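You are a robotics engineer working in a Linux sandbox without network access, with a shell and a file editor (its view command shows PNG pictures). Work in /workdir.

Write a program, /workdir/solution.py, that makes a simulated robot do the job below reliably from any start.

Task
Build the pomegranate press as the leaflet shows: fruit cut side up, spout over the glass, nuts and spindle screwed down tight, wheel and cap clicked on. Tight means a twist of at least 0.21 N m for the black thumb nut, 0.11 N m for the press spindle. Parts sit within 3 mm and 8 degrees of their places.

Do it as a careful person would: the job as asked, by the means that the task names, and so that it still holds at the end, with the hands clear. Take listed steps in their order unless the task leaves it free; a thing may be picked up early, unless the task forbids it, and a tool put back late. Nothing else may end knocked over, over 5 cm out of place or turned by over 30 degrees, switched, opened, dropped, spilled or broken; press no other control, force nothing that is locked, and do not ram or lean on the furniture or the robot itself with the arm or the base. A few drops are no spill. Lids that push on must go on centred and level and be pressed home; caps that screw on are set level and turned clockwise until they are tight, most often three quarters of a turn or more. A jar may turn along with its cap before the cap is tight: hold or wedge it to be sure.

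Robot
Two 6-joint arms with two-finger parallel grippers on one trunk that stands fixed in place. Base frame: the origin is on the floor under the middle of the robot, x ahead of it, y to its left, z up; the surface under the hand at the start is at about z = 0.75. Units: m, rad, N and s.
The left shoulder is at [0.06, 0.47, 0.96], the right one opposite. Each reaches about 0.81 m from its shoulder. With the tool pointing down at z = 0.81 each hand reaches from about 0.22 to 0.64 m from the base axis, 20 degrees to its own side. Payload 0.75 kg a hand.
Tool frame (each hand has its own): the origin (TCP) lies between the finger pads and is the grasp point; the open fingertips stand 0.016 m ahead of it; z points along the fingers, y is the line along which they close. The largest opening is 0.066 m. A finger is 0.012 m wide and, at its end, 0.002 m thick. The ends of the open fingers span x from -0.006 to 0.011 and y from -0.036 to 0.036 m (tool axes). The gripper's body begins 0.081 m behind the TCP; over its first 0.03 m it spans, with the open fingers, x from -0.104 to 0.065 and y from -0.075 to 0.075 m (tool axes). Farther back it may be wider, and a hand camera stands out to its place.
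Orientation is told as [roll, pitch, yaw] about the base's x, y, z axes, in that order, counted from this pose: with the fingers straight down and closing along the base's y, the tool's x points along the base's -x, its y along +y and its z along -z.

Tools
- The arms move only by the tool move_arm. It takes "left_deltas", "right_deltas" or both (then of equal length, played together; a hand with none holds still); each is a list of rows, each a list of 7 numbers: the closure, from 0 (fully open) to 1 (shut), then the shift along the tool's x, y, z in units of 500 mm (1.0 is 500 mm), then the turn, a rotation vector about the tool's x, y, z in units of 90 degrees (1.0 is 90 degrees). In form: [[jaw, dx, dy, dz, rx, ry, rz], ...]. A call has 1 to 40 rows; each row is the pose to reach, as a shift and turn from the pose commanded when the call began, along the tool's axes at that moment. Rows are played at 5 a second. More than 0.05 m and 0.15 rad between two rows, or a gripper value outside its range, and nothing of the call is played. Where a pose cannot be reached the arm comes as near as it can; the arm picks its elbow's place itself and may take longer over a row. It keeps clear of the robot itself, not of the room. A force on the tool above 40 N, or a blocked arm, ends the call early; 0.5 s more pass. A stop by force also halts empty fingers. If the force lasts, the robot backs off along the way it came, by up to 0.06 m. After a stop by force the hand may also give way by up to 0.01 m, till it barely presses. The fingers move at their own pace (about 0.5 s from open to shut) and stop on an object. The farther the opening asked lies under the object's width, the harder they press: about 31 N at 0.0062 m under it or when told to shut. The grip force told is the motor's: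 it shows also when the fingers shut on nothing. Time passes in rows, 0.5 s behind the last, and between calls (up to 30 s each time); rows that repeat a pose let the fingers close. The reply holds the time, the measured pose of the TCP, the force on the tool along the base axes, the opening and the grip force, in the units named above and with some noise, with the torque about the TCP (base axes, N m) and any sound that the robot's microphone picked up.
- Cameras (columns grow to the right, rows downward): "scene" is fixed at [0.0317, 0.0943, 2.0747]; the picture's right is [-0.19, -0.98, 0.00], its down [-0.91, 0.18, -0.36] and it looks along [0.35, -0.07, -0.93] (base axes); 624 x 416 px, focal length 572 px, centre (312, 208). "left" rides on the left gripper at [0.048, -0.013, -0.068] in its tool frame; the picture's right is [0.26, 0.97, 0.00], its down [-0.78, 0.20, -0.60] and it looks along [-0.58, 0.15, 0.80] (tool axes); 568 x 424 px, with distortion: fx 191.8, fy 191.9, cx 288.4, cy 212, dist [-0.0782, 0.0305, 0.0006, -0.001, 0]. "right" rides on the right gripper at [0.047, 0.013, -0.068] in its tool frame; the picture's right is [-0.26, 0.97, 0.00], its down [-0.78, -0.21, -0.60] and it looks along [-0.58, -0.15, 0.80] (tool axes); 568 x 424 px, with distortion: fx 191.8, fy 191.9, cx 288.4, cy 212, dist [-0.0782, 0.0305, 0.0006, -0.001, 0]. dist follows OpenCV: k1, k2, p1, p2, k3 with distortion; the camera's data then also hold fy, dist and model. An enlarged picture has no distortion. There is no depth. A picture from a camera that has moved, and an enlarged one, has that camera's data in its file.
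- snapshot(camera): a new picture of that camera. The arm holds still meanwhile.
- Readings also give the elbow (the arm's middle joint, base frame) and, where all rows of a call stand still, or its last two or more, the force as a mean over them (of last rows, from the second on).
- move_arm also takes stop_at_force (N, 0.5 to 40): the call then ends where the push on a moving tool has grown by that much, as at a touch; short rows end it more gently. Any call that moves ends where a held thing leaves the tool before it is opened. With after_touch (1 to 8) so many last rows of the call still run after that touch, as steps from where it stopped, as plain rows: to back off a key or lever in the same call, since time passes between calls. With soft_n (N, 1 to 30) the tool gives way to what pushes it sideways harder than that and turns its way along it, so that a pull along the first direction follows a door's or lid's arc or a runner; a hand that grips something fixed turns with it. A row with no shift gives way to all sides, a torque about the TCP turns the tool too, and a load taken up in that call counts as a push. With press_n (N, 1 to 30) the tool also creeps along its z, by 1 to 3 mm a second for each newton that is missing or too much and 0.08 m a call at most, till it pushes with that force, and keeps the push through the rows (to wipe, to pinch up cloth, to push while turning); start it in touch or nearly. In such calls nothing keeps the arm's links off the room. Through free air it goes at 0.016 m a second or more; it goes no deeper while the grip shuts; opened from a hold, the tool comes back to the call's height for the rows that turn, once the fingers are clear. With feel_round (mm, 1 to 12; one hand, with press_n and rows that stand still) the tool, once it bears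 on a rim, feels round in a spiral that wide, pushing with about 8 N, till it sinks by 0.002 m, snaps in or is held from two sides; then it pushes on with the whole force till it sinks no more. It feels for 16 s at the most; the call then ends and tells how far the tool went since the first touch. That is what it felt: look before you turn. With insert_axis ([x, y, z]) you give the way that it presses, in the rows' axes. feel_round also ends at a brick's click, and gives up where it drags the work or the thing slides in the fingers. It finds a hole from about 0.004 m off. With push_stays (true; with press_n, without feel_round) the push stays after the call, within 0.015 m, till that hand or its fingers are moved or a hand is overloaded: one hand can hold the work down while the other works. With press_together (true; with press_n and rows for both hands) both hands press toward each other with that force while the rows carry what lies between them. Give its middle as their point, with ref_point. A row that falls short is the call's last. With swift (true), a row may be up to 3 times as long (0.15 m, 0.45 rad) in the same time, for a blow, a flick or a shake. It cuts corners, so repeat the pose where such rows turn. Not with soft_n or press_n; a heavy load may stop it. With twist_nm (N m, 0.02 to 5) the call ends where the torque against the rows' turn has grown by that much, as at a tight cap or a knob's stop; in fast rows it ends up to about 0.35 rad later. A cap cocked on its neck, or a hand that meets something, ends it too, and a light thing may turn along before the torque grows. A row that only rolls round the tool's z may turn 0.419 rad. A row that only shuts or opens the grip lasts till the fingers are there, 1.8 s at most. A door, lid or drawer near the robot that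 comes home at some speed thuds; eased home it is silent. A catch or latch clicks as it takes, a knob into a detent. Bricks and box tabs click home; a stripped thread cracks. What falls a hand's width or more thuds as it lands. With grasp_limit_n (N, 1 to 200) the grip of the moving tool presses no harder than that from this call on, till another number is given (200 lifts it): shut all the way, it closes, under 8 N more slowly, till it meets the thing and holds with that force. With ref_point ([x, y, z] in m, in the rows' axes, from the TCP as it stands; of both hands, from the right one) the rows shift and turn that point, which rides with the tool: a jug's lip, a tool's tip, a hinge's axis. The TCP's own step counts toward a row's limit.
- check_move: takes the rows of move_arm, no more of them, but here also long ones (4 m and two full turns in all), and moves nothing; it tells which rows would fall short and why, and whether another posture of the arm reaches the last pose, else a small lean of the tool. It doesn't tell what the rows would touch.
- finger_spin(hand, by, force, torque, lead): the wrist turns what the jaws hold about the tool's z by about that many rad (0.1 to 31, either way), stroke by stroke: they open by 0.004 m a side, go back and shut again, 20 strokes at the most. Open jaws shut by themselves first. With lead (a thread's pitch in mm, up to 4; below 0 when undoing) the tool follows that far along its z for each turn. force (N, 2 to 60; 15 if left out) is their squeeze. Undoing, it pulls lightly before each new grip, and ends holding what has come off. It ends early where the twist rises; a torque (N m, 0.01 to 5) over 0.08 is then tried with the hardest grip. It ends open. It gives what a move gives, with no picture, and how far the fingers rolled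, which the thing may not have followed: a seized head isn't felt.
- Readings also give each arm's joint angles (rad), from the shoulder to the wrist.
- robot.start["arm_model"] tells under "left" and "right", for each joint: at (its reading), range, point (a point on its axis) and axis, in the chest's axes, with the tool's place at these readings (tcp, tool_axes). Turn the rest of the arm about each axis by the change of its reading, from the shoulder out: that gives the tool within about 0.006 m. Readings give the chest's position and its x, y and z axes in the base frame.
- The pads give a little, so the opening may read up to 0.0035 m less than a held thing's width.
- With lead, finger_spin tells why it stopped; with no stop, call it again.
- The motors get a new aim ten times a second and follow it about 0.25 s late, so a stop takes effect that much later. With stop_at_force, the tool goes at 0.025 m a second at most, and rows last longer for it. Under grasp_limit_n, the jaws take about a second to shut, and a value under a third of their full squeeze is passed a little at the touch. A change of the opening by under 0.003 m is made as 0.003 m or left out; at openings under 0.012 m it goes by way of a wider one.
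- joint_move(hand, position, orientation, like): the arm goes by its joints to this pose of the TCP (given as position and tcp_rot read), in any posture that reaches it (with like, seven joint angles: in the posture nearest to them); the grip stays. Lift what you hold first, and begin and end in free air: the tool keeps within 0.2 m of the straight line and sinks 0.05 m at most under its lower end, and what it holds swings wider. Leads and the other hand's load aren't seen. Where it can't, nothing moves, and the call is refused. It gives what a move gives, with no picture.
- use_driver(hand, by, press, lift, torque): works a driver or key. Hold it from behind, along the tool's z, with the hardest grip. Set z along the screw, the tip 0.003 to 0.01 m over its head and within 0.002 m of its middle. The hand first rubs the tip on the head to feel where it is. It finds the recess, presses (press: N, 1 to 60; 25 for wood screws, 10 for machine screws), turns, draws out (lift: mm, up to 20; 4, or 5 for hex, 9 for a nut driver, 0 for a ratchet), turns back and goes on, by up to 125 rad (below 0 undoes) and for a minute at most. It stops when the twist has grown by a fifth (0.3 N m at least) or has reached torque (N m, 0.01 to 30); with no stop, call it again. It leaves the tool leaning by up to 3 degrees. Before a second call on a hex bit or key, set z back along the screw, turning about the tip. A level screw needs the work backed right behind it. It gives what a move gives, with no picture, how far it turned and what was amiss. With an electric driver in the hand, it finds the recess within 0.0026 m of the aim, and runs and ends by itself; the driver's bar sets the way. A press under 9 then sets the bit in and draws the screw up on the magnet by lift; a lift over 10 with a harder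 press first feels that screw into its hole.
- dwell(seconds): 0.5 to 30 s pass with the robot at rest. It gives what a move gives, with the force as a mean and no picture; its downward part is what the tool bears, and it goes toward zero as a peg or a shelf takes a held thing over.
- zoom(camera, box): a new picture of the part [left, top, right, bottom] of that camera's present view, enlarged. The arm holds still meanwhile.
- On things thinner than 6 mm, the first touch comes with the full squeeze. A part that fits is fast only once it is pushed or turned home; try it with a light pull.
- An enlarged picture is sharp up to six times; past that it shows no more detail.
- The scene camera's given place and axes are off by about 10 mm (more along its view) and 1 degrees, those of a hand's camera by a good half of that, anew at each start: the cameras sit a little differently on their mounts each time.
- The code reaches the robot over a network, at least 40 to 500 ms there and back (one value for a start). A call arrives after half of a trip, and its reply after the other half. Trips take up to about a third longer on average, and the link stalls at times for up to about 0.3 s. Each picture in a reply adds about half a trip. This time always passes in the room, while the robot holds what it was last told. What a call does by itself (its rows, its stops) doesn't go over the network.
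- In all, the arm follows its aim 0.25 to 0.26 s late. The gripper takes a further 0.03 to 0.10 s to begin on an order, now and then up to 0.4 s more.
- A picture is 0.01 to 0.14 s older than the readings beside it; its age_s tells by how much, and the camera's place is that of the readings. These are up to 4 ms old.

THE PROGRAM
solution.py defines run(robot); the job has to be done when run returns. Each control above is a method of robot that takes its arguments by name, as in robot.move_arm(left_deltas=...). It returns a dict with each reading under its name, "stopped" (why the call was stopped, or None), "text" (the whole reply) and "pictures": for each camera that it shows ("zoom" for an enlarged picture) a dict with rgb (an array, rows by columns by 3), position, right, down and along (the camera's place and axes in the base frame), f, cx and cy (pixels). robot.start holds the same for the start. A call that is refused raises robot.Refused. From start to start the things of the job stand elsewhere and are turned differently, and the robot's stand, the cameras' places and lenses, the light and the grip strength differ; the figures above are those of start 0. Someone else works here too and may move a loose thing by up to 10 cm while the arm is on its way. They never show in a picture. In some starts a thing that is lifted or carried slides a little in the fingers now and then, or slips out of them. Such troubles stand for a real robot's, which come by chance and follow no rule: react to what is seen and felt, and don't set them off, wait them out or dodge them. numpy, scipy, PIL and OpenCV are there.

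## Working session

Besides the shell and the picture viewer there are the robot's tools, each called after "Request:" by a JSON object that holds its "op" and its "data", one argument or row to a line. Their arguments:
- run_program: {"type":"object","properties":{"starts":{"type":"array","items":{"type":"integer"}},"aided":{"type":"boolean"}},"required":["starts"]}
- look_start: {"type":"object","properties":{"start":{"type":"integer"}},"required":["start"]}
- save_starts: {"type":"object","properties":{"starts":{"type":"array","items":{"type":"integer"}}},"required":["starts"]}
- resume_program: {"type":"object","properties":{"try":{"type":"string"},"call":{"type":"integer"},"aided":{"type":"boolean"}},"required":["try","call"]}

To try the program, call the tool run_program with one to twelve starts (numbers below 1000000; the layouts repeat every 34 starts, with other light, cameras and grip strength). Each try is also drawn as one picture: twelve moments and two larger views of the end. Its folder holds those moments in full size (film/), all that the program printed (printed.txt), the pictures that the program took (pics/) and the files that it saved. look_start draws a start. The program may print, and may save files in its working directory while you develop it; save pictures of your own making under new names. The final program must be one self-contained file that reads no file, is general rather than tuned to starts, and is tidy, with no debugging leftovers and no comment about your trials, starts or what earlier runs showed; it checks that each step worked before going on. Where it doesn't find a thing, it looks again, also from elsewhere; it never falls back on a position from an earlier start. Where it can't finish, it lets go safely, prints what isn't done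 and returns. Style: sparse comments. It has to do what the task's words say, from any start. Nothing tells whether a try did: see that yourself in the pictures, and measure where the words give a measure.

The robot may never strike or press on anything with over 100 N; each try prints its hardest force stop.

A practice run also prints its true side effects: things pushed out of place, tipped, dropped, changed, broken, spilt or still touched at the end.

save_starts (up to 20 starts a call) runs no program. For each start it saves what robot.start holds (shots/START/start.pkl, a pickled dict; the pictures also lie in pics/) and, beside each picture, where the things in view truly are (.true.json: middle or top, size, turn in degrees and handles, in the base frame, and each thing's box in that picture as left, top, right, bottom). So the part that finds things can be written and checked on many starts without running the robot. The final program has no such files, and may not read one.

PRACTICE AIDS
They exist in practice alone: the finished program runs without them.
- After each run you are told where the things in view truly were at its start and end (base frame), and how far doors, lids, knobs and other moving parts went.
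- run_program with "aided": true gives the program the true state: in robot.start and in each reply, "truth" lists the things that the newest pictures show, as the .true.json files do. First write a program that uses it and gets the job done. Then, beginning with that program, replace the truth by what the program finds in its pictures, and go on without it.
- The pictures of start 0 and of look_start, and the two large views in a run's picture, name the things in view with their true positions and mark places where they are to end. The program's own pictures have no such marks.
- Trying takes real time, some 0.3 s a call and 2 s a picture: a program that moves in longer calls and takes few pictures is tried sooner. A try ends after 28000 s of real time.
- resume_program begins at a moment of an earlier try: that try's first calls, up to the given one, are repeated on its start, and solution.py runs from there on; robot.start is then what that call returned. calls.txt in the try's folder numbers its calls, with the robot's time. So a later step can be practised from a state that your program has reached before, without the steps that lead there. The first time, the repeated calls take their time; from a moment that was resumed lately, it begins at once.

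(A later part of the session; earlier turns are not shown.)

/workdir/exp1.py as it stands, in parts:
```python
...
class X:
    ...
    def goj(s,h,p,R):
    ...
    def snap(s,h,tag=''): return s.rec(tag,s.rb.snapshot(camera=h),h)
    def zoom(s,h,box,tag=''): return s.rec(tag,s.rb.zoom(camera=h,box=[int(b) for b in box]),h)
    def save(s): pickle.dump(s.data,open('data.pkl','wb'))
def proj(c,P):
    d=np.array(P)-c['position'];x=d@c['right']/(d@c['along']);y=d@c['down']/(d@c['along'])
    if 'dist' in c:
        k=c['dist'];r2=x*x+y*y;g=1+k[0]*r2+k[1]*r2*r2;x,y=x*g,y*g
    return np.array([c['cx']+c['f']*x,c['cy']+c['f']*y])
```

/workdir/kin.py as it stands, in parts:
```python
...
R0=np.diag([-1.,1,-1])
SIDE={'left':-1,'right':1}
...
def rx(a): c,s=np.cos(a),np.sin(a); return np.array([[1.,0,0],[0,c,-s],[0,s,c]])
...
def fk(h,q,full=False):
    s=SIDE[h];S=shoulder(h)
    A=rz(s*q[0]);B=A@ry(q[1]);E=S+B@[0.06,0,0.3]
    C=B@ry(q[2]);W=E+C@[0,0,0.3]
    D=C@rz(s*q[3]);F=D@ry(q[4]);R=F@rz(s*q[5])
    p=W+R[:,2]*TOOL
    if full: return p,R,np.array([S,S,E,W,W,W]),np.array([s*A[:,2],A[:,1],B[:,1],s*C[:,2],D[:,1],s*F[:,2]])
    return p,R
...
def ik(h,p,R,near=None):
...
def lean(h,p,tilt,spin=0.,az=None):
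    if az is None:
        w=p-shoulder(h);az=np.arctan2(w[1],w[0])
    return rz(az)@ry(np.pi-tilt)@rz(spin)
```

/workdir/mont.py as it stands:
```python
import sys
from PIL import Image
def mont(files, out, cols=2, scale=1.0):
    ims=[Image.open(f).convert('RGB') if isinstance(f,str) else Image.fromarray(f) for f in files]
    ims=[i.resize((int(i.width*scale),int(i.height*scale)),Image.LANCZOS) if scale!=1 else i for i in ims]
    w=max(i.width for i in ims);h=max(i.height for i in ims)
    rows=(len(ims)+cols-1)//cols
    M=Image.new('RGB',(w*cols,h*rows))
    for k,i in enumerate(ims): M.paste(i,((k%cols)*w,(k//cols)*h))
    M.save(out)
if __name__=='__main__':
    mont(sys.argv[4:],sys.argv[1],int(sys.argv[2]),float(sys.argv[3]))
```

View /workdir/v/a.png

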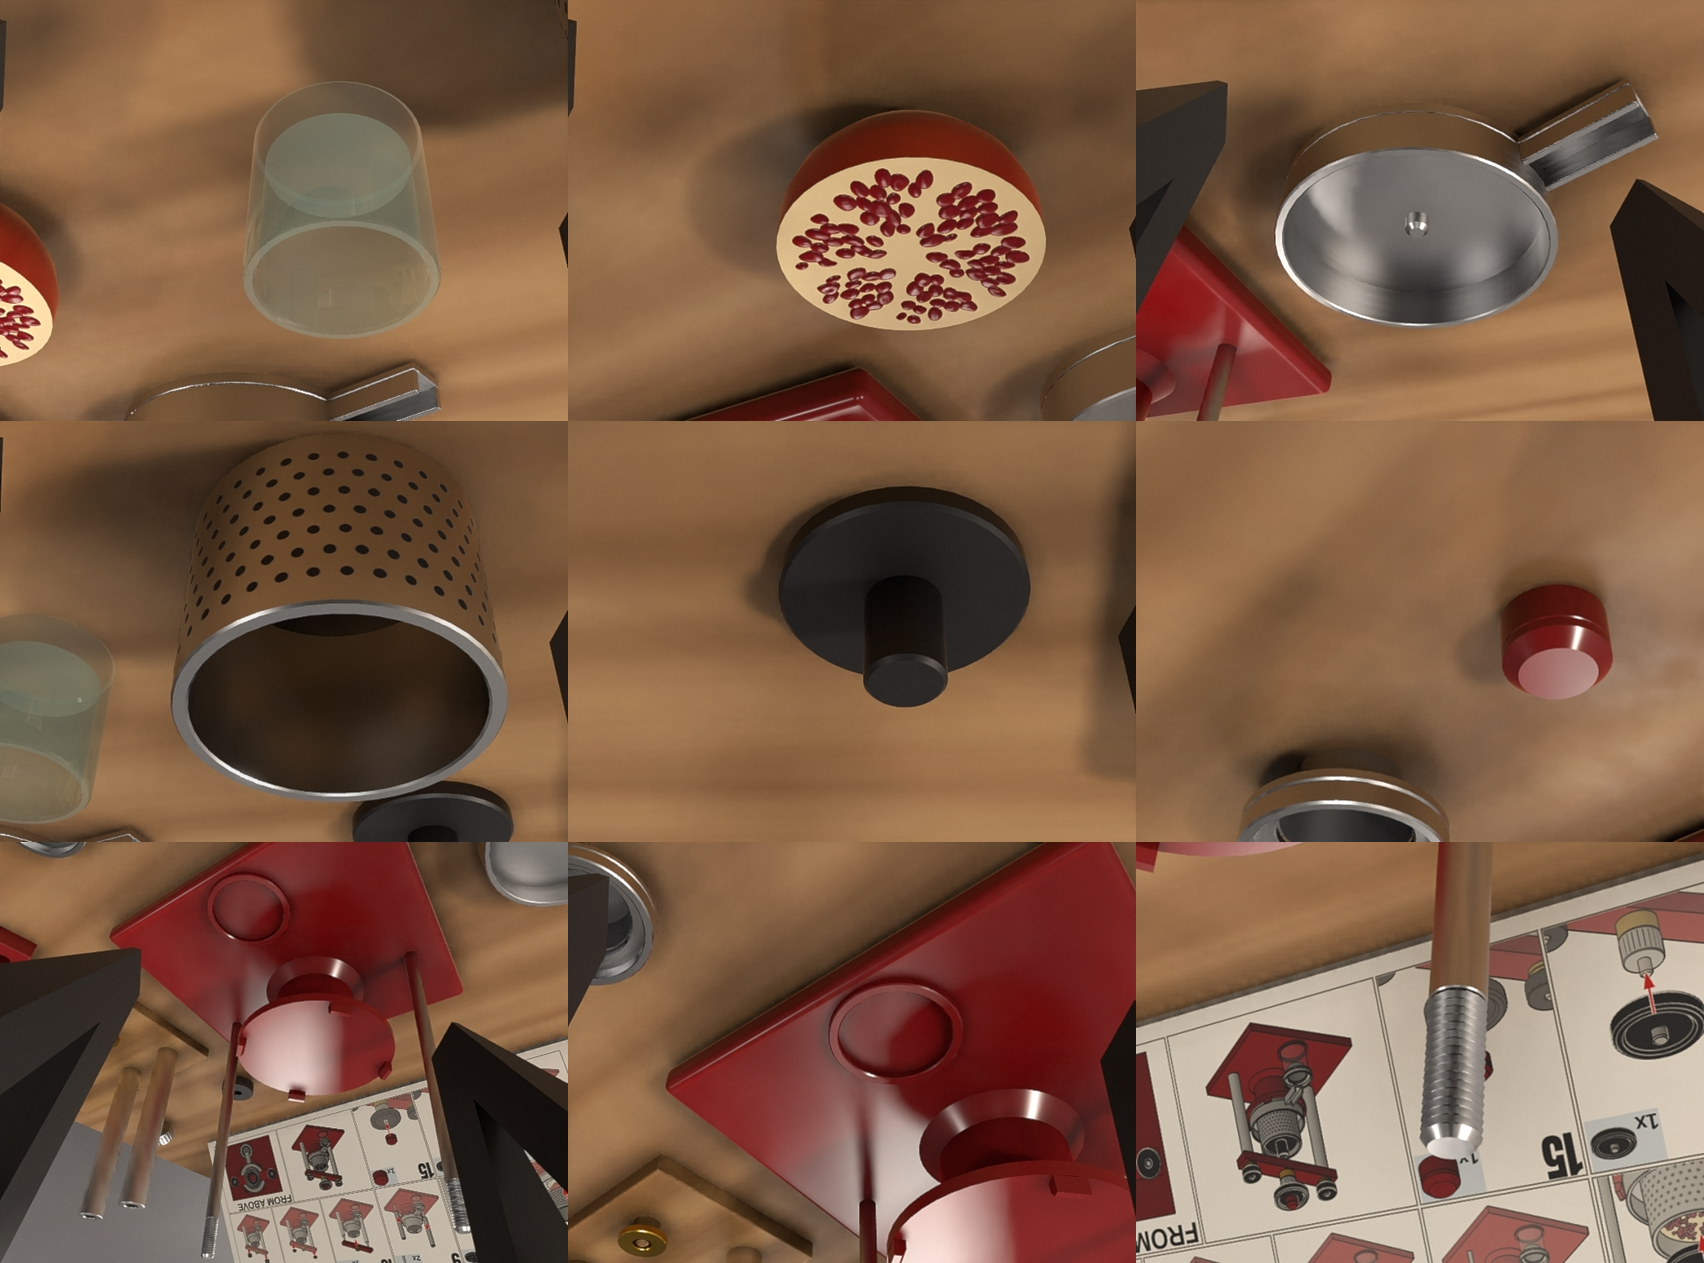

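View /workdir/v/b.png

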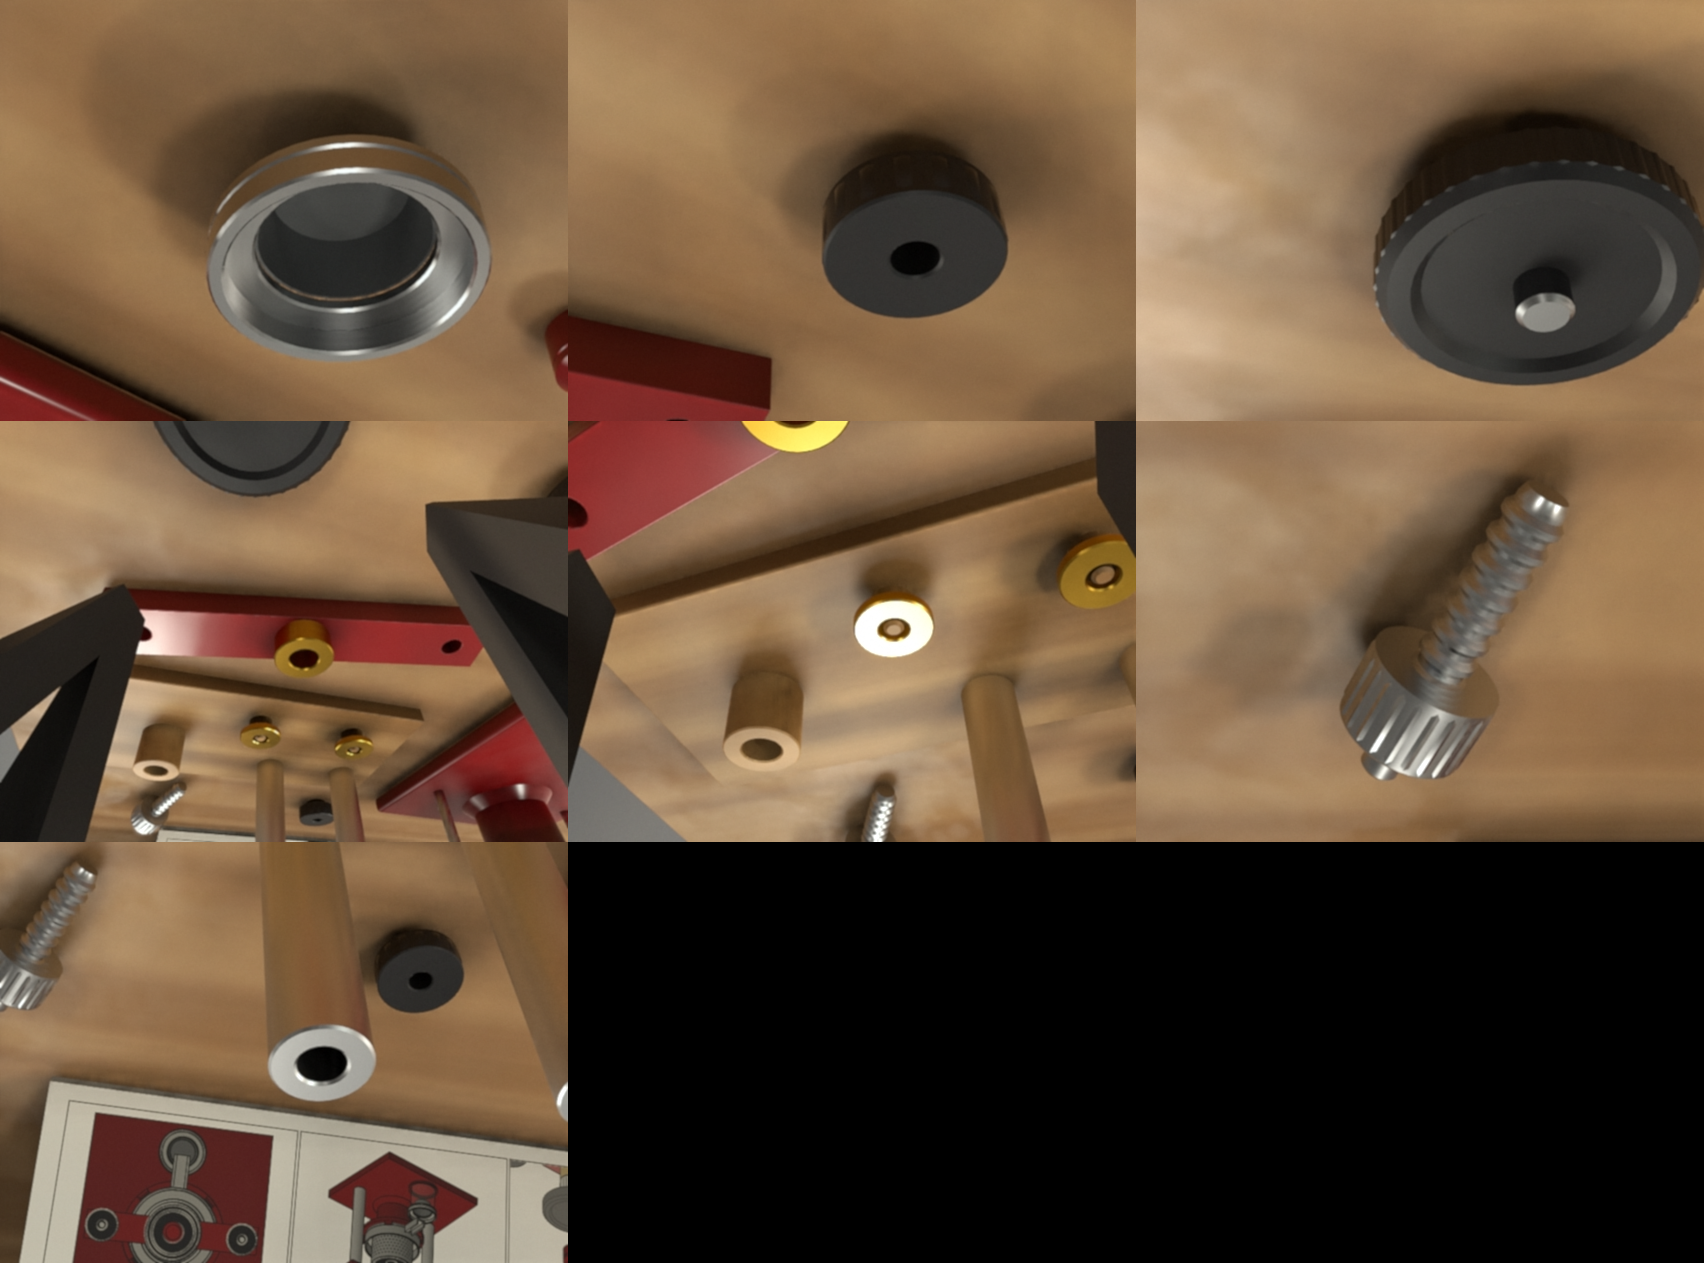

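View /workdir/v/c.png

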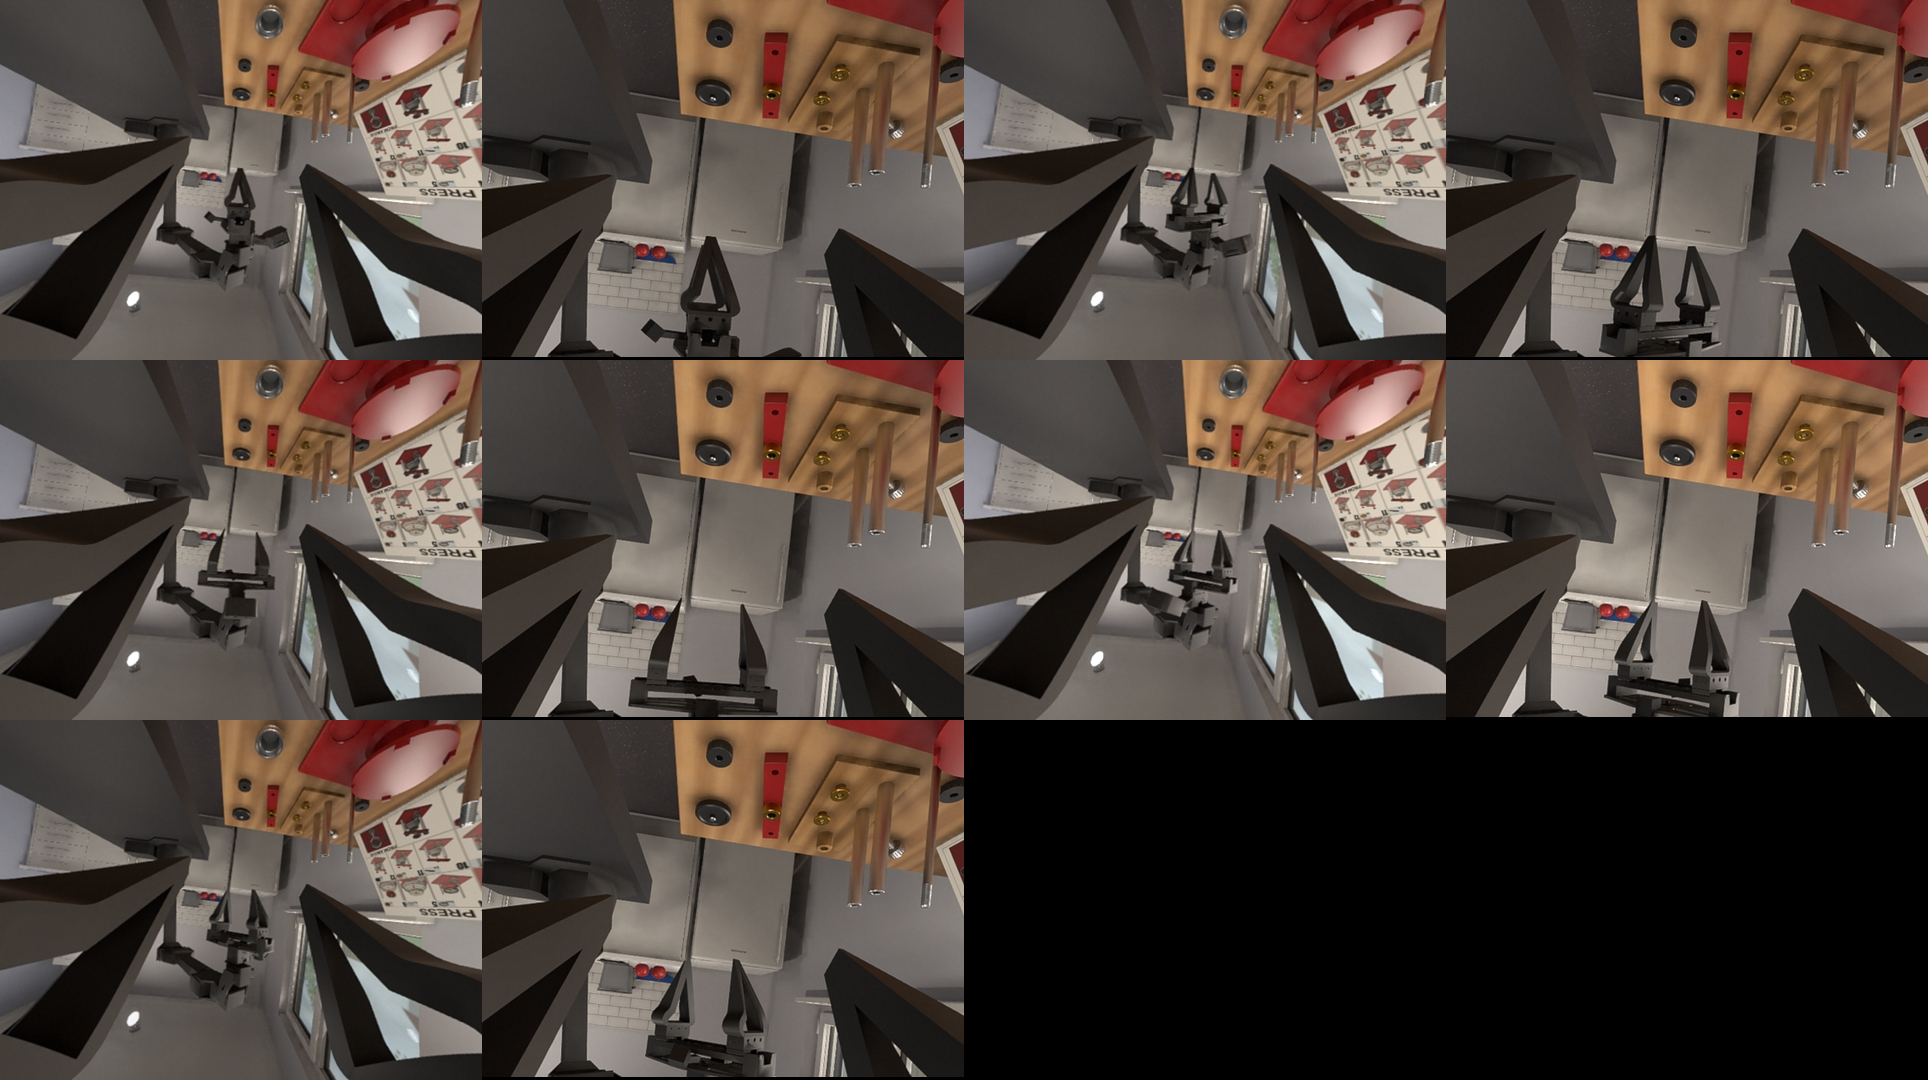

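```bash
cd /workdir; cat > solution.py <<'EOF'
import sys; sys.path.insert(0,'/workdir')
from exp1 import *
def run(robot):
    x=X(robot)
    T={}
    for t in robot.start['truth']: T.setdefault(t['name'],[]).append(np.array(t['centre']))
    x.data.append(dict(tag='truth',truth=robot.start['truth'],h=None,pic=None))
    park={'right':([0.15,-0.6,1.05],R0),'left':([0.15,0.6,1.05],R0)}
    for h in park: x.goj(h,*park[h])
    c=x.snap('scene','scene')
    for X0 in (0.34,0.5,0.66):
        for Y0 in (-0.25,0,0.25):
            u=proj(c,[X0,Y0,0.76]+np.array([0,T['red press base'][0][1],0])); w=c['f']*0.11
            x.zoom('scene',[max(0,u[0]-w),max(0,u[1]-w/1.5),min(624,u[0]+w),min(416,u[1]+w/1.5)],'tile')
    rng=np.random.default_rng(int(T['red press base'][0][0]*1000))
    B=T['red press base'][0]*[1,1,0]+[0,0,0.8]
    for h in ('left','right'):
        n=0
        while n<26:
            P=B+rng.uniform(-1,1,3)*[0.1,0.1,0.03]+[-0.03,-0.05*SIDE[h],0]
            R=lean(h,P,rng.uniform(-0.2,0.9),rng.uniform(-2.9,2.9) if n%2 else rng.uniform(-1,1))@rx(rng.normal()*0.15)
            p=P-R@np.array([-0.58,0.15*-SIDE[h],0.8])*rng.uniform(0.2,0.38)-R@np.array([0.047,0.013*SIDE[h],-0.068])
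            if p[2]<0.99 or p[2]>1.15 or p[0]<0.22 or p[0]>0.58: continue
            q=ik(h,p,R)
            if q is None or abs(q[3])>1.2 or q[2]<0.5 or q[4]<0.3: continue
            q0=ik(h,*x.cmd[h])
            if min(fk(h,q0+(q-q0)*t)[0][2] for t in np.linspace(0,1,20))<0.985: continue
            x.goj(h,p,R); n+=1
            c=x.snap(h,'cal'); u=proj(c,B); w=192*0.17/np.linalg.norm(B-c['position'])
            u=np.clip(u,[w,w*.75],[568-w,424-w*.75])
            x.zoom(h,[max(0,u[0]-w),max(0,u[1]-w*.75),min(568,u[0]+w),min(424,u[1]+w*.75)],'calz')
        x.goj(h,*park[h])
    x.save()
EOF
```

```text
(no output)
```

Request:
{"op": "run_program", "data": {
  "starts": [0,7,14],
  "aided": true
}}

```text
start 0: the program ran to its end; ended at 216 s after 183 calls; force stops 0; side effects: none; picture: runs/005_start0/film.png
truly, at the start (base frame, m): red press base middle [0.505, 0.005, 0.846], turned -95.0 degrees; small juice glass middle [0.382, 0.265, 0.771], turned 33.0 degrees; small steel strainer middle [0.345, -0.037, 0.761], turned 24.0 degrees; steel juice pan middle [0.503, 0.194, 0.76], turned -165.0 degrees; white drain disc middle [0.73, 0.274, 0.754], turned 107.0 degrees; pomegranate half middle [0.371, 0.162, 0.763], turned 133.0 degrees; perforated press basket middle [0.358, 0.353, 0.775], turned -76.0 degrees; black press plate middle [0.496, 0.364, 0.765], turned 66.0 degrees; red crossbar middle [0.399, -0.231, 0.763], turned -78.0 degrees; press column middle [0.527, -0.154, 0.83], turned -89.0 degrees; brass washer middle [0.474, -0.17, 0.77], turned -89.0 degrees; press column middle [0.528, -0.209, 0.83], turned -89.0 degrees; brass washer middle [0.475, -0.23, 0.77], turned -89.0 degrees; black thumb nut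 middle [0.609, -0.141, 0.758], turned -152.0 degrees; black thumb nut middle [0.312, -0.152, 0.758], turned 76.0 degrees; press spindle middle [0.618, -0.278, 0.762], turned 153.0 degrees
truly, at the end (base frame, m): red press base middle [0.505, 0.005, 0.846], turned -95.0 degrees; small juice glass middle [0.382, 0.265, 0.771], turned 33.0 degrees; small steel strainer middle [0.345, -0.037, 0.761], turned 24.0 degrees; steel juice pan middle [0.503, 0.194, 0.76], turned -165.0 degrees; white drain disc middle [0.73, 0.274, 0.754], turned 107.0 degrees; pomegranate half middle [0.371, 0.162, 0.763], turned 133.0 degrees; perforated press basket middle [0.358, 0.353, 0.775], turned -76.0 degrees; black press plate middle [0.496, 0.364, 0.765], turned 66.0 degrees; red crossbar middle [0.399, -0.231, 0.763], turned -78.0 degrees; press column middle [0.527, -0.154, 0.83], turned -89.0 degrees; brass washer middle [0.474, -0.17, 0.77], turned -89.0 degrees; press column middle [0.528, -0.209, 0.83], turned -89.0 degrees; brass washer middle [0.475, -0.23, 0.77], turned -89.0 degrees; black thumb nut middle [0.609, -0.141, 0.758], turned -152.0 degrees; black thumb nut middle [0.312, -0.152, 0.758], turned 76.0 degrees; press spindle middle [0.618, -0.278, 0.762], turned 153.0 degrees

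start 7: the program ran to its end; ended at 330 s after 184 calls; force stops 0; side effects: none; picture: runs/005_start7/film.png
truly, at the start (base frame, m): red press base middle [0.52, -0.002, 0.846], turned -100.0 degrees; small juice glass middle [0.301, 0.086, 0.771], turned -47.0 degrees; small steel strainer middle [0.323, 0.193, 0.761], turned 118.0 degrees; steel juice pan middle [0.567, 0.191, 0.76], turned -84.0 degrees; white drain disc middle [0.475, 0.332, 0.754], turned 150.0 degrees; pomegranate half middle [0.431, 0.174, 0.763], turned 177.0 degrees; perforated press basket middle [0.631, 0.346, 0.775], turned -38.0 degrees; black press plate middle [0.33, 0.294, 0.765], turned -58.0 degrees; red crossbar middle [0.437, -0.22, 0.763], turned -74.0 degrees; press column middle [0.593, -0.172, 0.83], turned -75.0 degrees; brass washer middle [0.545, -0.2, 0.77], turned -75.0 degrees; press column middle [0.607, -0.225, 0.83], turned -75.0 degrees; brass washer middle [0.561, -0.258, 0.77], turned -75.0 degrees; black thumb nut middle [0.33, -0.038, 0.758], turned 44.0 degrees; black thumb nut middle [0.322, -0.218, 0.758], turned -102.0 degrees; press spindle middle [0.683, -0.321, 0.766], turned -14.0 degrees
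truly, at the end (base frame, m): red press base middle [0.52, -0.002, 0.846], turned -100.0 degrees; small juice glass middle [0.301, 0.086, 0.771], turned -47.0 degrees; small steel strainer middle [0.323, 0.193, 0.761], turned 118.0 degrees; steel juice pan middle [0.567, 0.191, 0.76], turned -84.0 degrees; white drain disc middle [0.475, 0.332, 0.754], turned 150.0 degrees; pomegranate half middle [0.431, 0.174, 0.763], turned 177.0 degrees; perforated press basket middle [0.631, 0.346, 0.775], turned -38.0 degrees; black press plate middle [0.33, 0.294, 0.765], turned -58.0 degrees; red crossbar middle [0.437, -0.22, 0.763], turned -74.0 degrees; press column middle [0.593, -0.172, 0.83], turned -75.0 degrees; brass washer middle [0.545, -0.2, 0.77], turned -75.0 degrees; press column middle [0.607, -0.225, 0.83], turned -75.0 degrees; brass washer middle [0.561, -0.258, 0.77], turned -75.0 degrees; black thumb nut middle [0.33, -0.038, 0.758], turned 44.0 degrees; black thumb nut middle [0.322, -0.218, 0.758], turned -102.0 degrees; press spindle middle [0.683, -0.321, 0.766], turned -14.0 degrees

start 14: the program ran to its end; ended at 275 s after 187 calls; force stops 0; side effects: none; picture: runs/005_start14/film.png
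truly, at the start (base frame, m): red press base middle [0.536, -0.002, 0.846], turned -95.0 degrees; small juice glass middle [0.381, 0.086, 0.771], turned -56.0 degrees; small steel strainer middle [0.342, -0.023, 0.761], turned 73.0 degrees; steel juice pan middle [0.543, 0.205, 0.76], turned -82.0 degrees; white drain disc middle [0.313, 0.176, 0.754], turned 91.0 degrees; pomegranate half middle [0.328, 0.357, 0.763], turned -114.0 degrees; perforated press basket middle [0.601, 0.342, 0.775], turned -169.0 degrees; black press plate middle [0.502, 0.357, 0.765], turned 13.0 degrees; red crossbar middle [0.418, -0.233, 0.763], turned -90.0 degrees; press column middle [0.536, -0.18, 0.83], turned -92.0 degrees; brass washer middle [0.483, -0.194, 0.77], turned -92.0 degrees; press column middle [0.535, -0.235, 0.83], turned -92.0 degrees; brass washer middle [0.481, -0.254, 0.77], turned -92.0 degrees; black thumb nut middle [0.358, -0.193, 0.758], turned 117.0 degrees; black thumb nut middle [0.299, -0.203, 0.758], turned 178.0 degrees; press spindle middle [0.65, -0.168, 0.762], turned 142.0 degrees
truly, at the end (base frame, m): red press base middle [0.536, -0.002, 0.846], turned -95.0 degrees; small juice glass middle [0.381, 0.086, 0.771], turned -56.0 degrees; small steel strainer middle [0.342, -0.023, 0.761], turned 73.0 degrees; steel juice pan middle [0.543, 0.205, 0.76], turned -82.0 degrees; white drain disc middle [0.313, 0.176, 0.754], turned 91.0 degrees; pomegranate half middle [0.328, 0.357, 0.763], turned -114.0 degrees; perforated press basket middle [0.601, 0.342, 0.775], turned -169.0 degrees; black press plate middle [0.502, 0.357, 0.765], turned 13.0 degrees; red crossbar middle [0.418, -0.233, 0.763], turned -90.0 degrees; press column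 middle [0.536, -0.18, 0.83], turned -92.0 degrees; brass washer middle [0.483, -0.194, 0.77], turned -92.0 degrees; press column middle [0.535, -0.235, 0.83], turned -92.0 degrees; brass washer middle [0.481, -0.254, 0.77], turned -92.0 degrees; black thumb nut middle [0.358, -0.193, 0.758], turned 117.0 degrees; black thumb nut middle [0.299, -0.203, 0.758], turned 178.0 degrees; press spindle middle [0.65, -0.168, 0.762], turned 142.0 degrees
```

```bash
cd /workdir; ls runs; python3 - <<'EOF'
import pickle
from mont import mont
import glob
D=pickle.load(open(sorted(glob.glob('runs/*_start0/data.pkl'))[-1],'rb'))
Z=[d['pic']['rgb'] for d in D if d['tag']=='calz']
mont([D[6]['pic']['rgb']]+Z[0:16:2],'v/a.png',3)
EOF
```

```text
002_start0
003_start0
004_start0
005_start0
005_start14
005_start7
```

View /workdir/v/a.png

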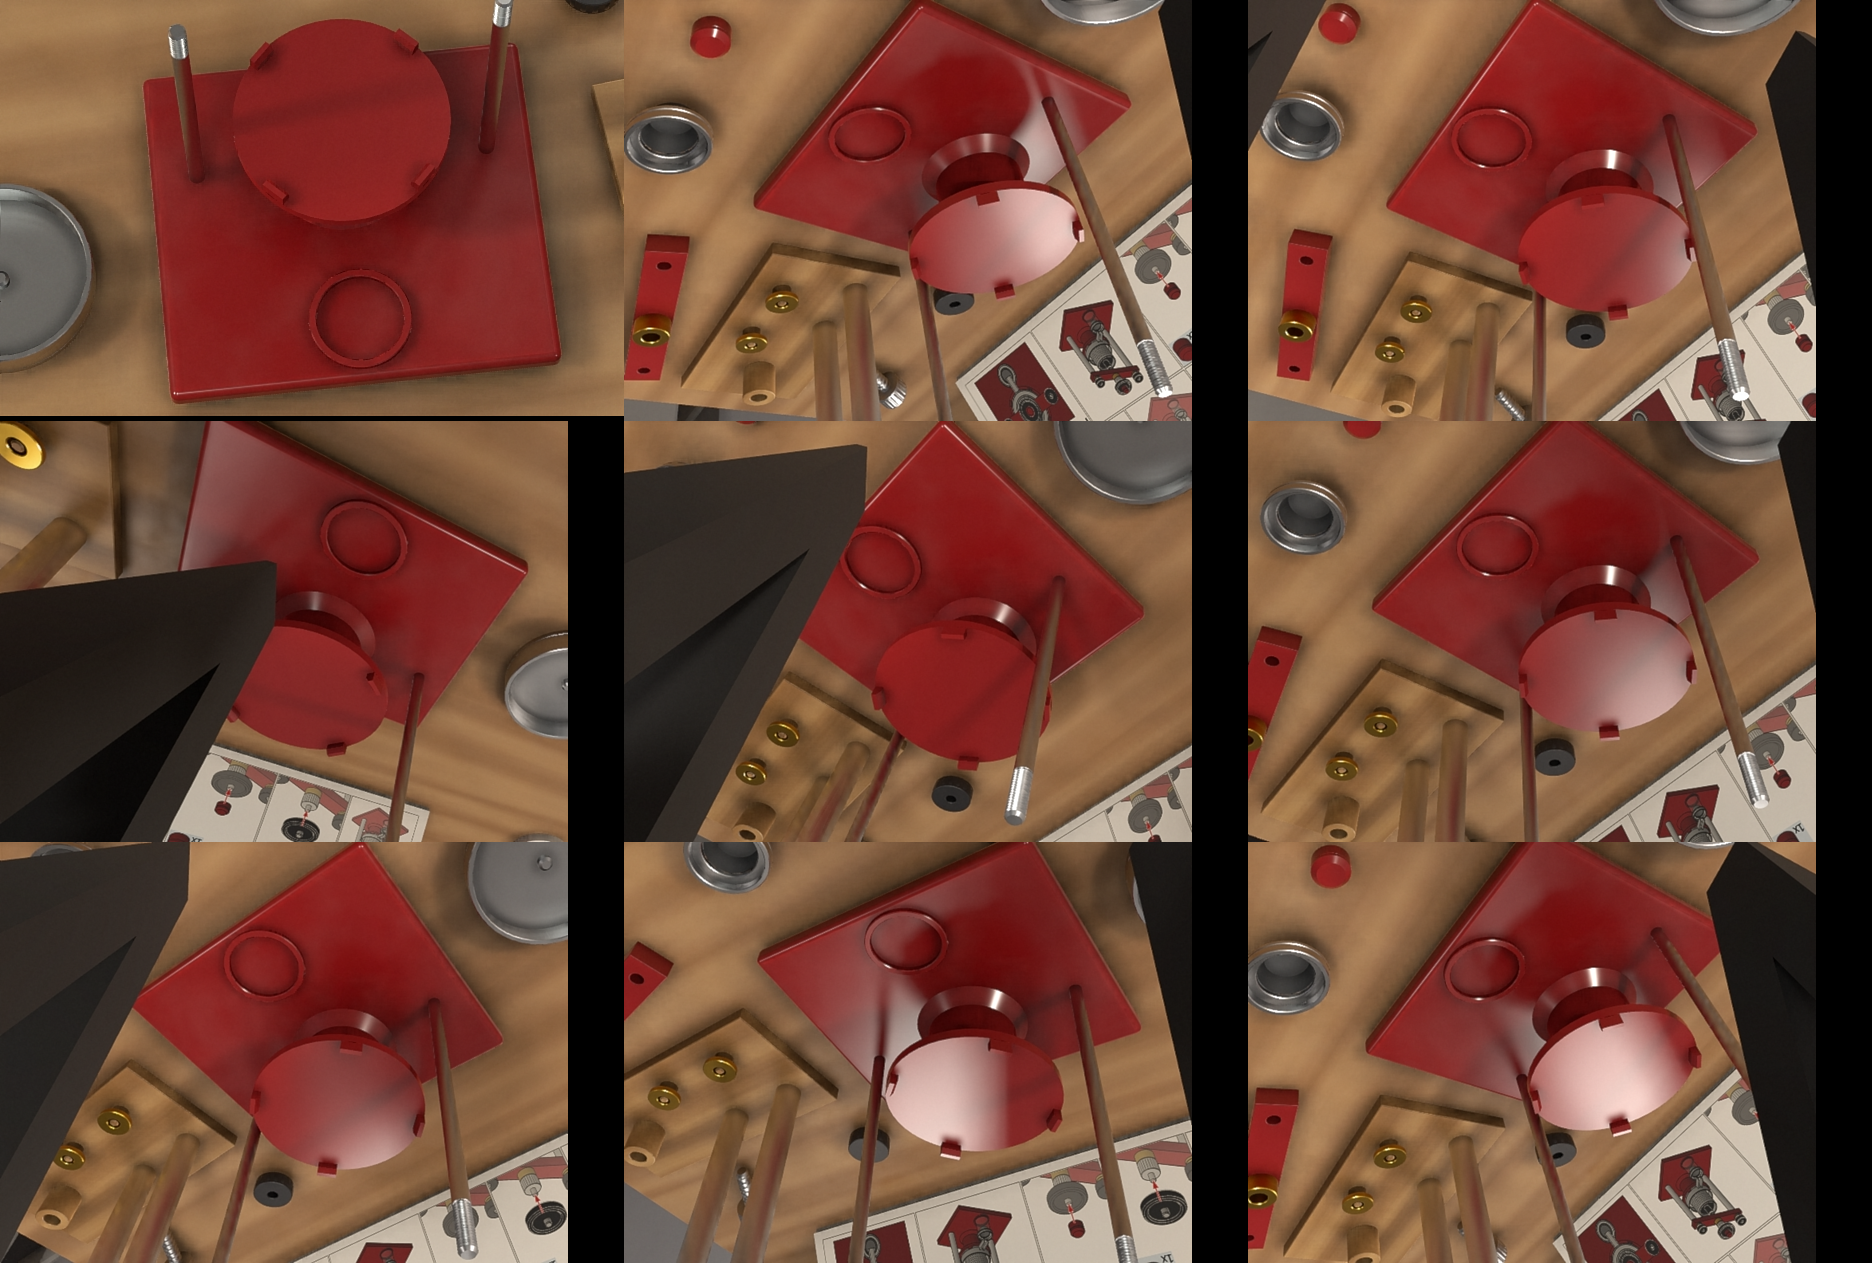

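```bash
cd /workdir; ls -la --time-style=full-iso runs/005_start*/pics/000_scene.png runs/005_start*/data.pkl; cat > sfm.py <<'EOF'
import pickle,sys,cv2,numpy as np,time
from kin import *
from scipy.optimize import least_squares
from scipy.sparse import lil_matrix
np.set_printoptions(precision=3,suppress=True,linewidth=200)
run=sys.argv[1]
D=pickle.load(open(run+'/data.pkl','rb'))
def rays(c,uv):
    if 'dist' in c:
        K=np.array([[c['f'],0,c['cx']],[0,c['fy'],c['cy']],[0,0,1]])
        return cv2.undistortPointsIter(uv[:,None].astype(np.float64),K,np.array(c['dist'],float),None,None,(3,50,1e-9))[:,0]
    return (uv-[c['cx'],c['cy']])/c['f']
def camR(c):
    M=np.stack([c['right'],c['down'],c['along']],1);u,_,v=np.linalg.svd(M);return u@v
sift=cv2.SIFT_create(2500,contrastThreshold=0.012)
V=[]
for d in D:
    if d['tag'] in('cal','calz'):
        c=d['pic'];g=cv2.cvtColor(c['rgb'],cv2.COLOR_RGB2GRAY)
        mask=(cv2.GaussianBlur(g,(0,0),3)>75).astype(np.uint8)
        k,des=sift.detectAndCompute(g,mask);uv=np.array([p.pt for p in k])-0.25+0.5
        des=np.sqrt(des/des.sum(1,keepdims=True))
        e=dict(x=rays(c,uv),des=des,f=np.full(len(uv),c['f'])/np.maximum(1,np.array([p.size for p in k])/3))
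        if d['tag']=='cal': V.append(dict(d=d,p=c['position'],R=camR(c),**e))
        else:
            for n in e: V[-1][n]=np.concatenate([V[-1][n],e[n]])
print(len(V),[len(v['x']) for v in V][:8])
par={}
def find(a):
    while par.setdefault(a,a)!=a: par[a]=par[par[a]];a=par[a]
    return a
for i,a in enumerate(V):
    for j,b in enumerate(V[:i]):
        S=a['des']@b['des'].T;m=S.argmax(1);s1=S.max(1);S2=S.copy();S2[np.arange(len(m)),m]=-1;s2=S2.max(1)
        ok=(np.sqrt(2-2*np.minimum(s1,1))<0.8*np.sqrt(2-2*np.minimum(s2,1)))&(S.argmax(0)[m]==np.arange(len(m)))
        I=np.nonzero(ok)[0];J=m[I]
        if len(I)<15: continue
        da=np.c_[a['x'][I],np.ones(len(I))]@a['R'].T;db=np.c_[b['x'][J],np.ones(len(I))]@b['R'].T
        n=np.cross(da,db);gap=np.abs(n@(a['p']-b['p']))/np.linalg.norm(n,axis=1)
        I,J=I[gap<0.05],J[gap<0.05]
        if len(I)<15: continue
        E,inl=cv2.findEssentialMat(a['x'][I],b['x'][J],np.eye(3),cv2.RANSAC,0.999,0.003)
        if inl is None or inl.sum()<15: continue
        for u,v in zip(I[inl[:,0]>0],J[inl[:,0]>0]): par[find((i,u))]=find((j,v))
T={}
for a in list(par): T.setdefault(find(a),[]).append(a)
T=[t for t in T.values() if len(t)>=4 and len(set(i for i,_ in t))>=0.7*len(t) and len(set(i for i,_ in t))>=3]
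print('tracks',len(T))
ci=np.array([i for t in T for i,_ in t]);pi=np.array([k for k,t in enumerate(T) for _ in t]);X=np.array([V[i]['x'][u] for t in T for i,u in t]);F=np.array([V[i]['f'][u] for t in T for i,u in t])
P=np.array([v['p'] for v in V]);R=np.array([v['R'] for v in V]);P0=P.copy();Rr=R.copy()
d=np.einsum('nij,nj->ni',R[ci],np.c_[X,np.ones(len(X))]);d/=np.linalg.norm(d,axis=1)[:,None]
A=np.zeros((len(T),3,3));b=np.zeros((len(T),3));M=np.eye(3)-d[:,:,None]*d[:,None]
np.add.at(A,pi,M);np.add.at(b,pi,np.einsum('nij,nj->ni',M,P[ci]));Q=np.linalg.solve(A+1e-4*np.eye(3),(b+1e-4*np.array([0.6,0,0.8]))[...,None])[...,0]
import scipy.sparse as sp, scipy.sparse.linalg as sl
def skew(v):
    S=np.zeros(v.shape[:-1]+(3,3));S[...,0,1]=-v[...,2];S[...,0,2]=v[...,1];S[...,1,0]=v[...,2];S[...,1,2]=-v[...,0];S[...,2,0]=-v[...,1];S[...,2,1]=v[...,0];return S
nc=len(V)
for it in range(45):
    sig=max(0.3,30*0.8**it)
    w=Q[pi]-P[ci];c=np.einsum('nji,nj->ni',R[ci],w);z=np.maximum(c[:,2],0.02)
    e=(c[:,:2]/z[:,None]-X)*F[:,None];n=np.linalg.norm(e,axis=1);W=1/(1+(n/sig)**2)/sig*(c[:,2]>0.05)
    J=np.zeros((len(e),2,3));J[:,0,0]=J[:,1,1]=1/z;J[:,:,2]=-c[:,:2]/z[:,None]**2;J=J*(F*W)[:,None,None]@R[ci].transpose(0,2,1)
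    Jall=np.concatenate([-J,J@skew(w),J],2)
    cols=np.concatenate([ci[:,None]*6+np.arange(6),nc*6+pi[:,None]*3+np.arange(3)],1)
    Js=sp.csr_matrix((Jall.ravel(),(np.repeat(np.arange(2*len(e)),9),np.repeat(cols,2,0).ravel())),shape=(2*len(e),nc*6+3*len(T)))
    pw=np.r_[np.tile([1/0.02]*3+[1/0.1]*3,nc),np.full(3*len(T),10.)]**2
    pr=np.r_[np.c_[P-P0,Rot.from_matrix(R@Rr.transpose(0,2,1)).as_rotvec()].ravel(),np.zeros(3*len(T))]
    dx=sl.spsolve((Js.T@Js+sp.diags(pw)).tocsc(),-Js.T@(e*W[:,None]).ravel()-pw*pr)
    dc=dx[:nc*6].reshape(-1,6);P+=dc[:,:3];R=Rot.from_rotvec(dc[:,3:]).as_matrix()@R;Q+=dx[nc*6:].reshape(-1,3)
cnt=np.bincount(ci[n<0.8],minlength=nc)
print('median',np.median(n),'inl',(n<0.8).mean(),cnt)
pickle.dump([dict(P=P[i],R=R[i],P0=P0[i],R0=Rr[i],n=cnt[i],h=v['d']['h'],r=v['d']['r'],cmd=v['d']['cmd']) for i,v in enumerate(V)],open(run+'/sfm.pkl','wb'))
EOF
for s in 0 7; do python3 sfm.py runs/005_start$s & done; wait; python3 sfm.py runs/005_start14
```

```text
-rw-r--r-- 1 agent agent 83189543 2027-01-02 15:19:38.157555290 +0000 runs/005_start0/data.pkl
-rw-r--r-- 1 agent agent   349429 1970-01-01 00:00:00.000000000 +0000 runs/005_start0/pics/000_scene.png
-rw-r--r-- 1 agent agent 83189543 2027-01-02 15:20:10.469556471 +0000 runs/005_start14/data.pkl
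-rw-r--r-- 1 agent agent   382572 1970-01-01 00:00:00.000000000 +0000 runs/005_start14/pics/000_scene.png
-rw-r--r-- 1 agent agent 83189543 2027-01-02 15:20:37.697557466 +0000 runs/005_start7/data.pkl
-rw-r--r-- 1 agent agent   370357 1970-01-01 00:00:00.000000000 +0000 runs/005_start7/pics/000_scene.png
52 [1315, 1540, 1385, 1068, 1603, 1197, 1190, 1456]
tracks 1908
median 0.2291898820066257 inl 0.7630066700872242 [187 364 218 226 353 138 336 321 302 304 345 264 376 145 217 163 432 342 262 307 357 211 294 102 413 404 332 262 258 129 280 260 276 295 359 155 405 253 413 132 402 234 374 150 412 247 361 365 323
 307 232 272]
52 [1371, 1538, 1179, 1233, 1229, 1857, 1119, 874]
tracks 2051
median 0.2582529652775771 inl 0.7272542131256046 [251 298 226 312 289 393 312  39 270 230 311  86 352 279 282 135 388 212 446 347 178 367 215  80 282 181 424 283 360 436 248 194 430 428 244 206 362 321 397 120 247 335 187 223 349 306 372 271 275
 105 277 123]
52 [1284, 1018, 1406, 1017, 1195, 1066, 1156, 596]
tracks 1976
median 0.21835549774314011 inl 0.7573582196697775 [373 244 392 225 363 209 304  14 346 243 196 214 523 247 320 167 225 171 442 239 253  43 492 143 535 145 261 265 234 348 362 281 300  66 309  35 242 301 458 189 158 172 426 301 262 226 301 342 302
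  98 201 207]
```

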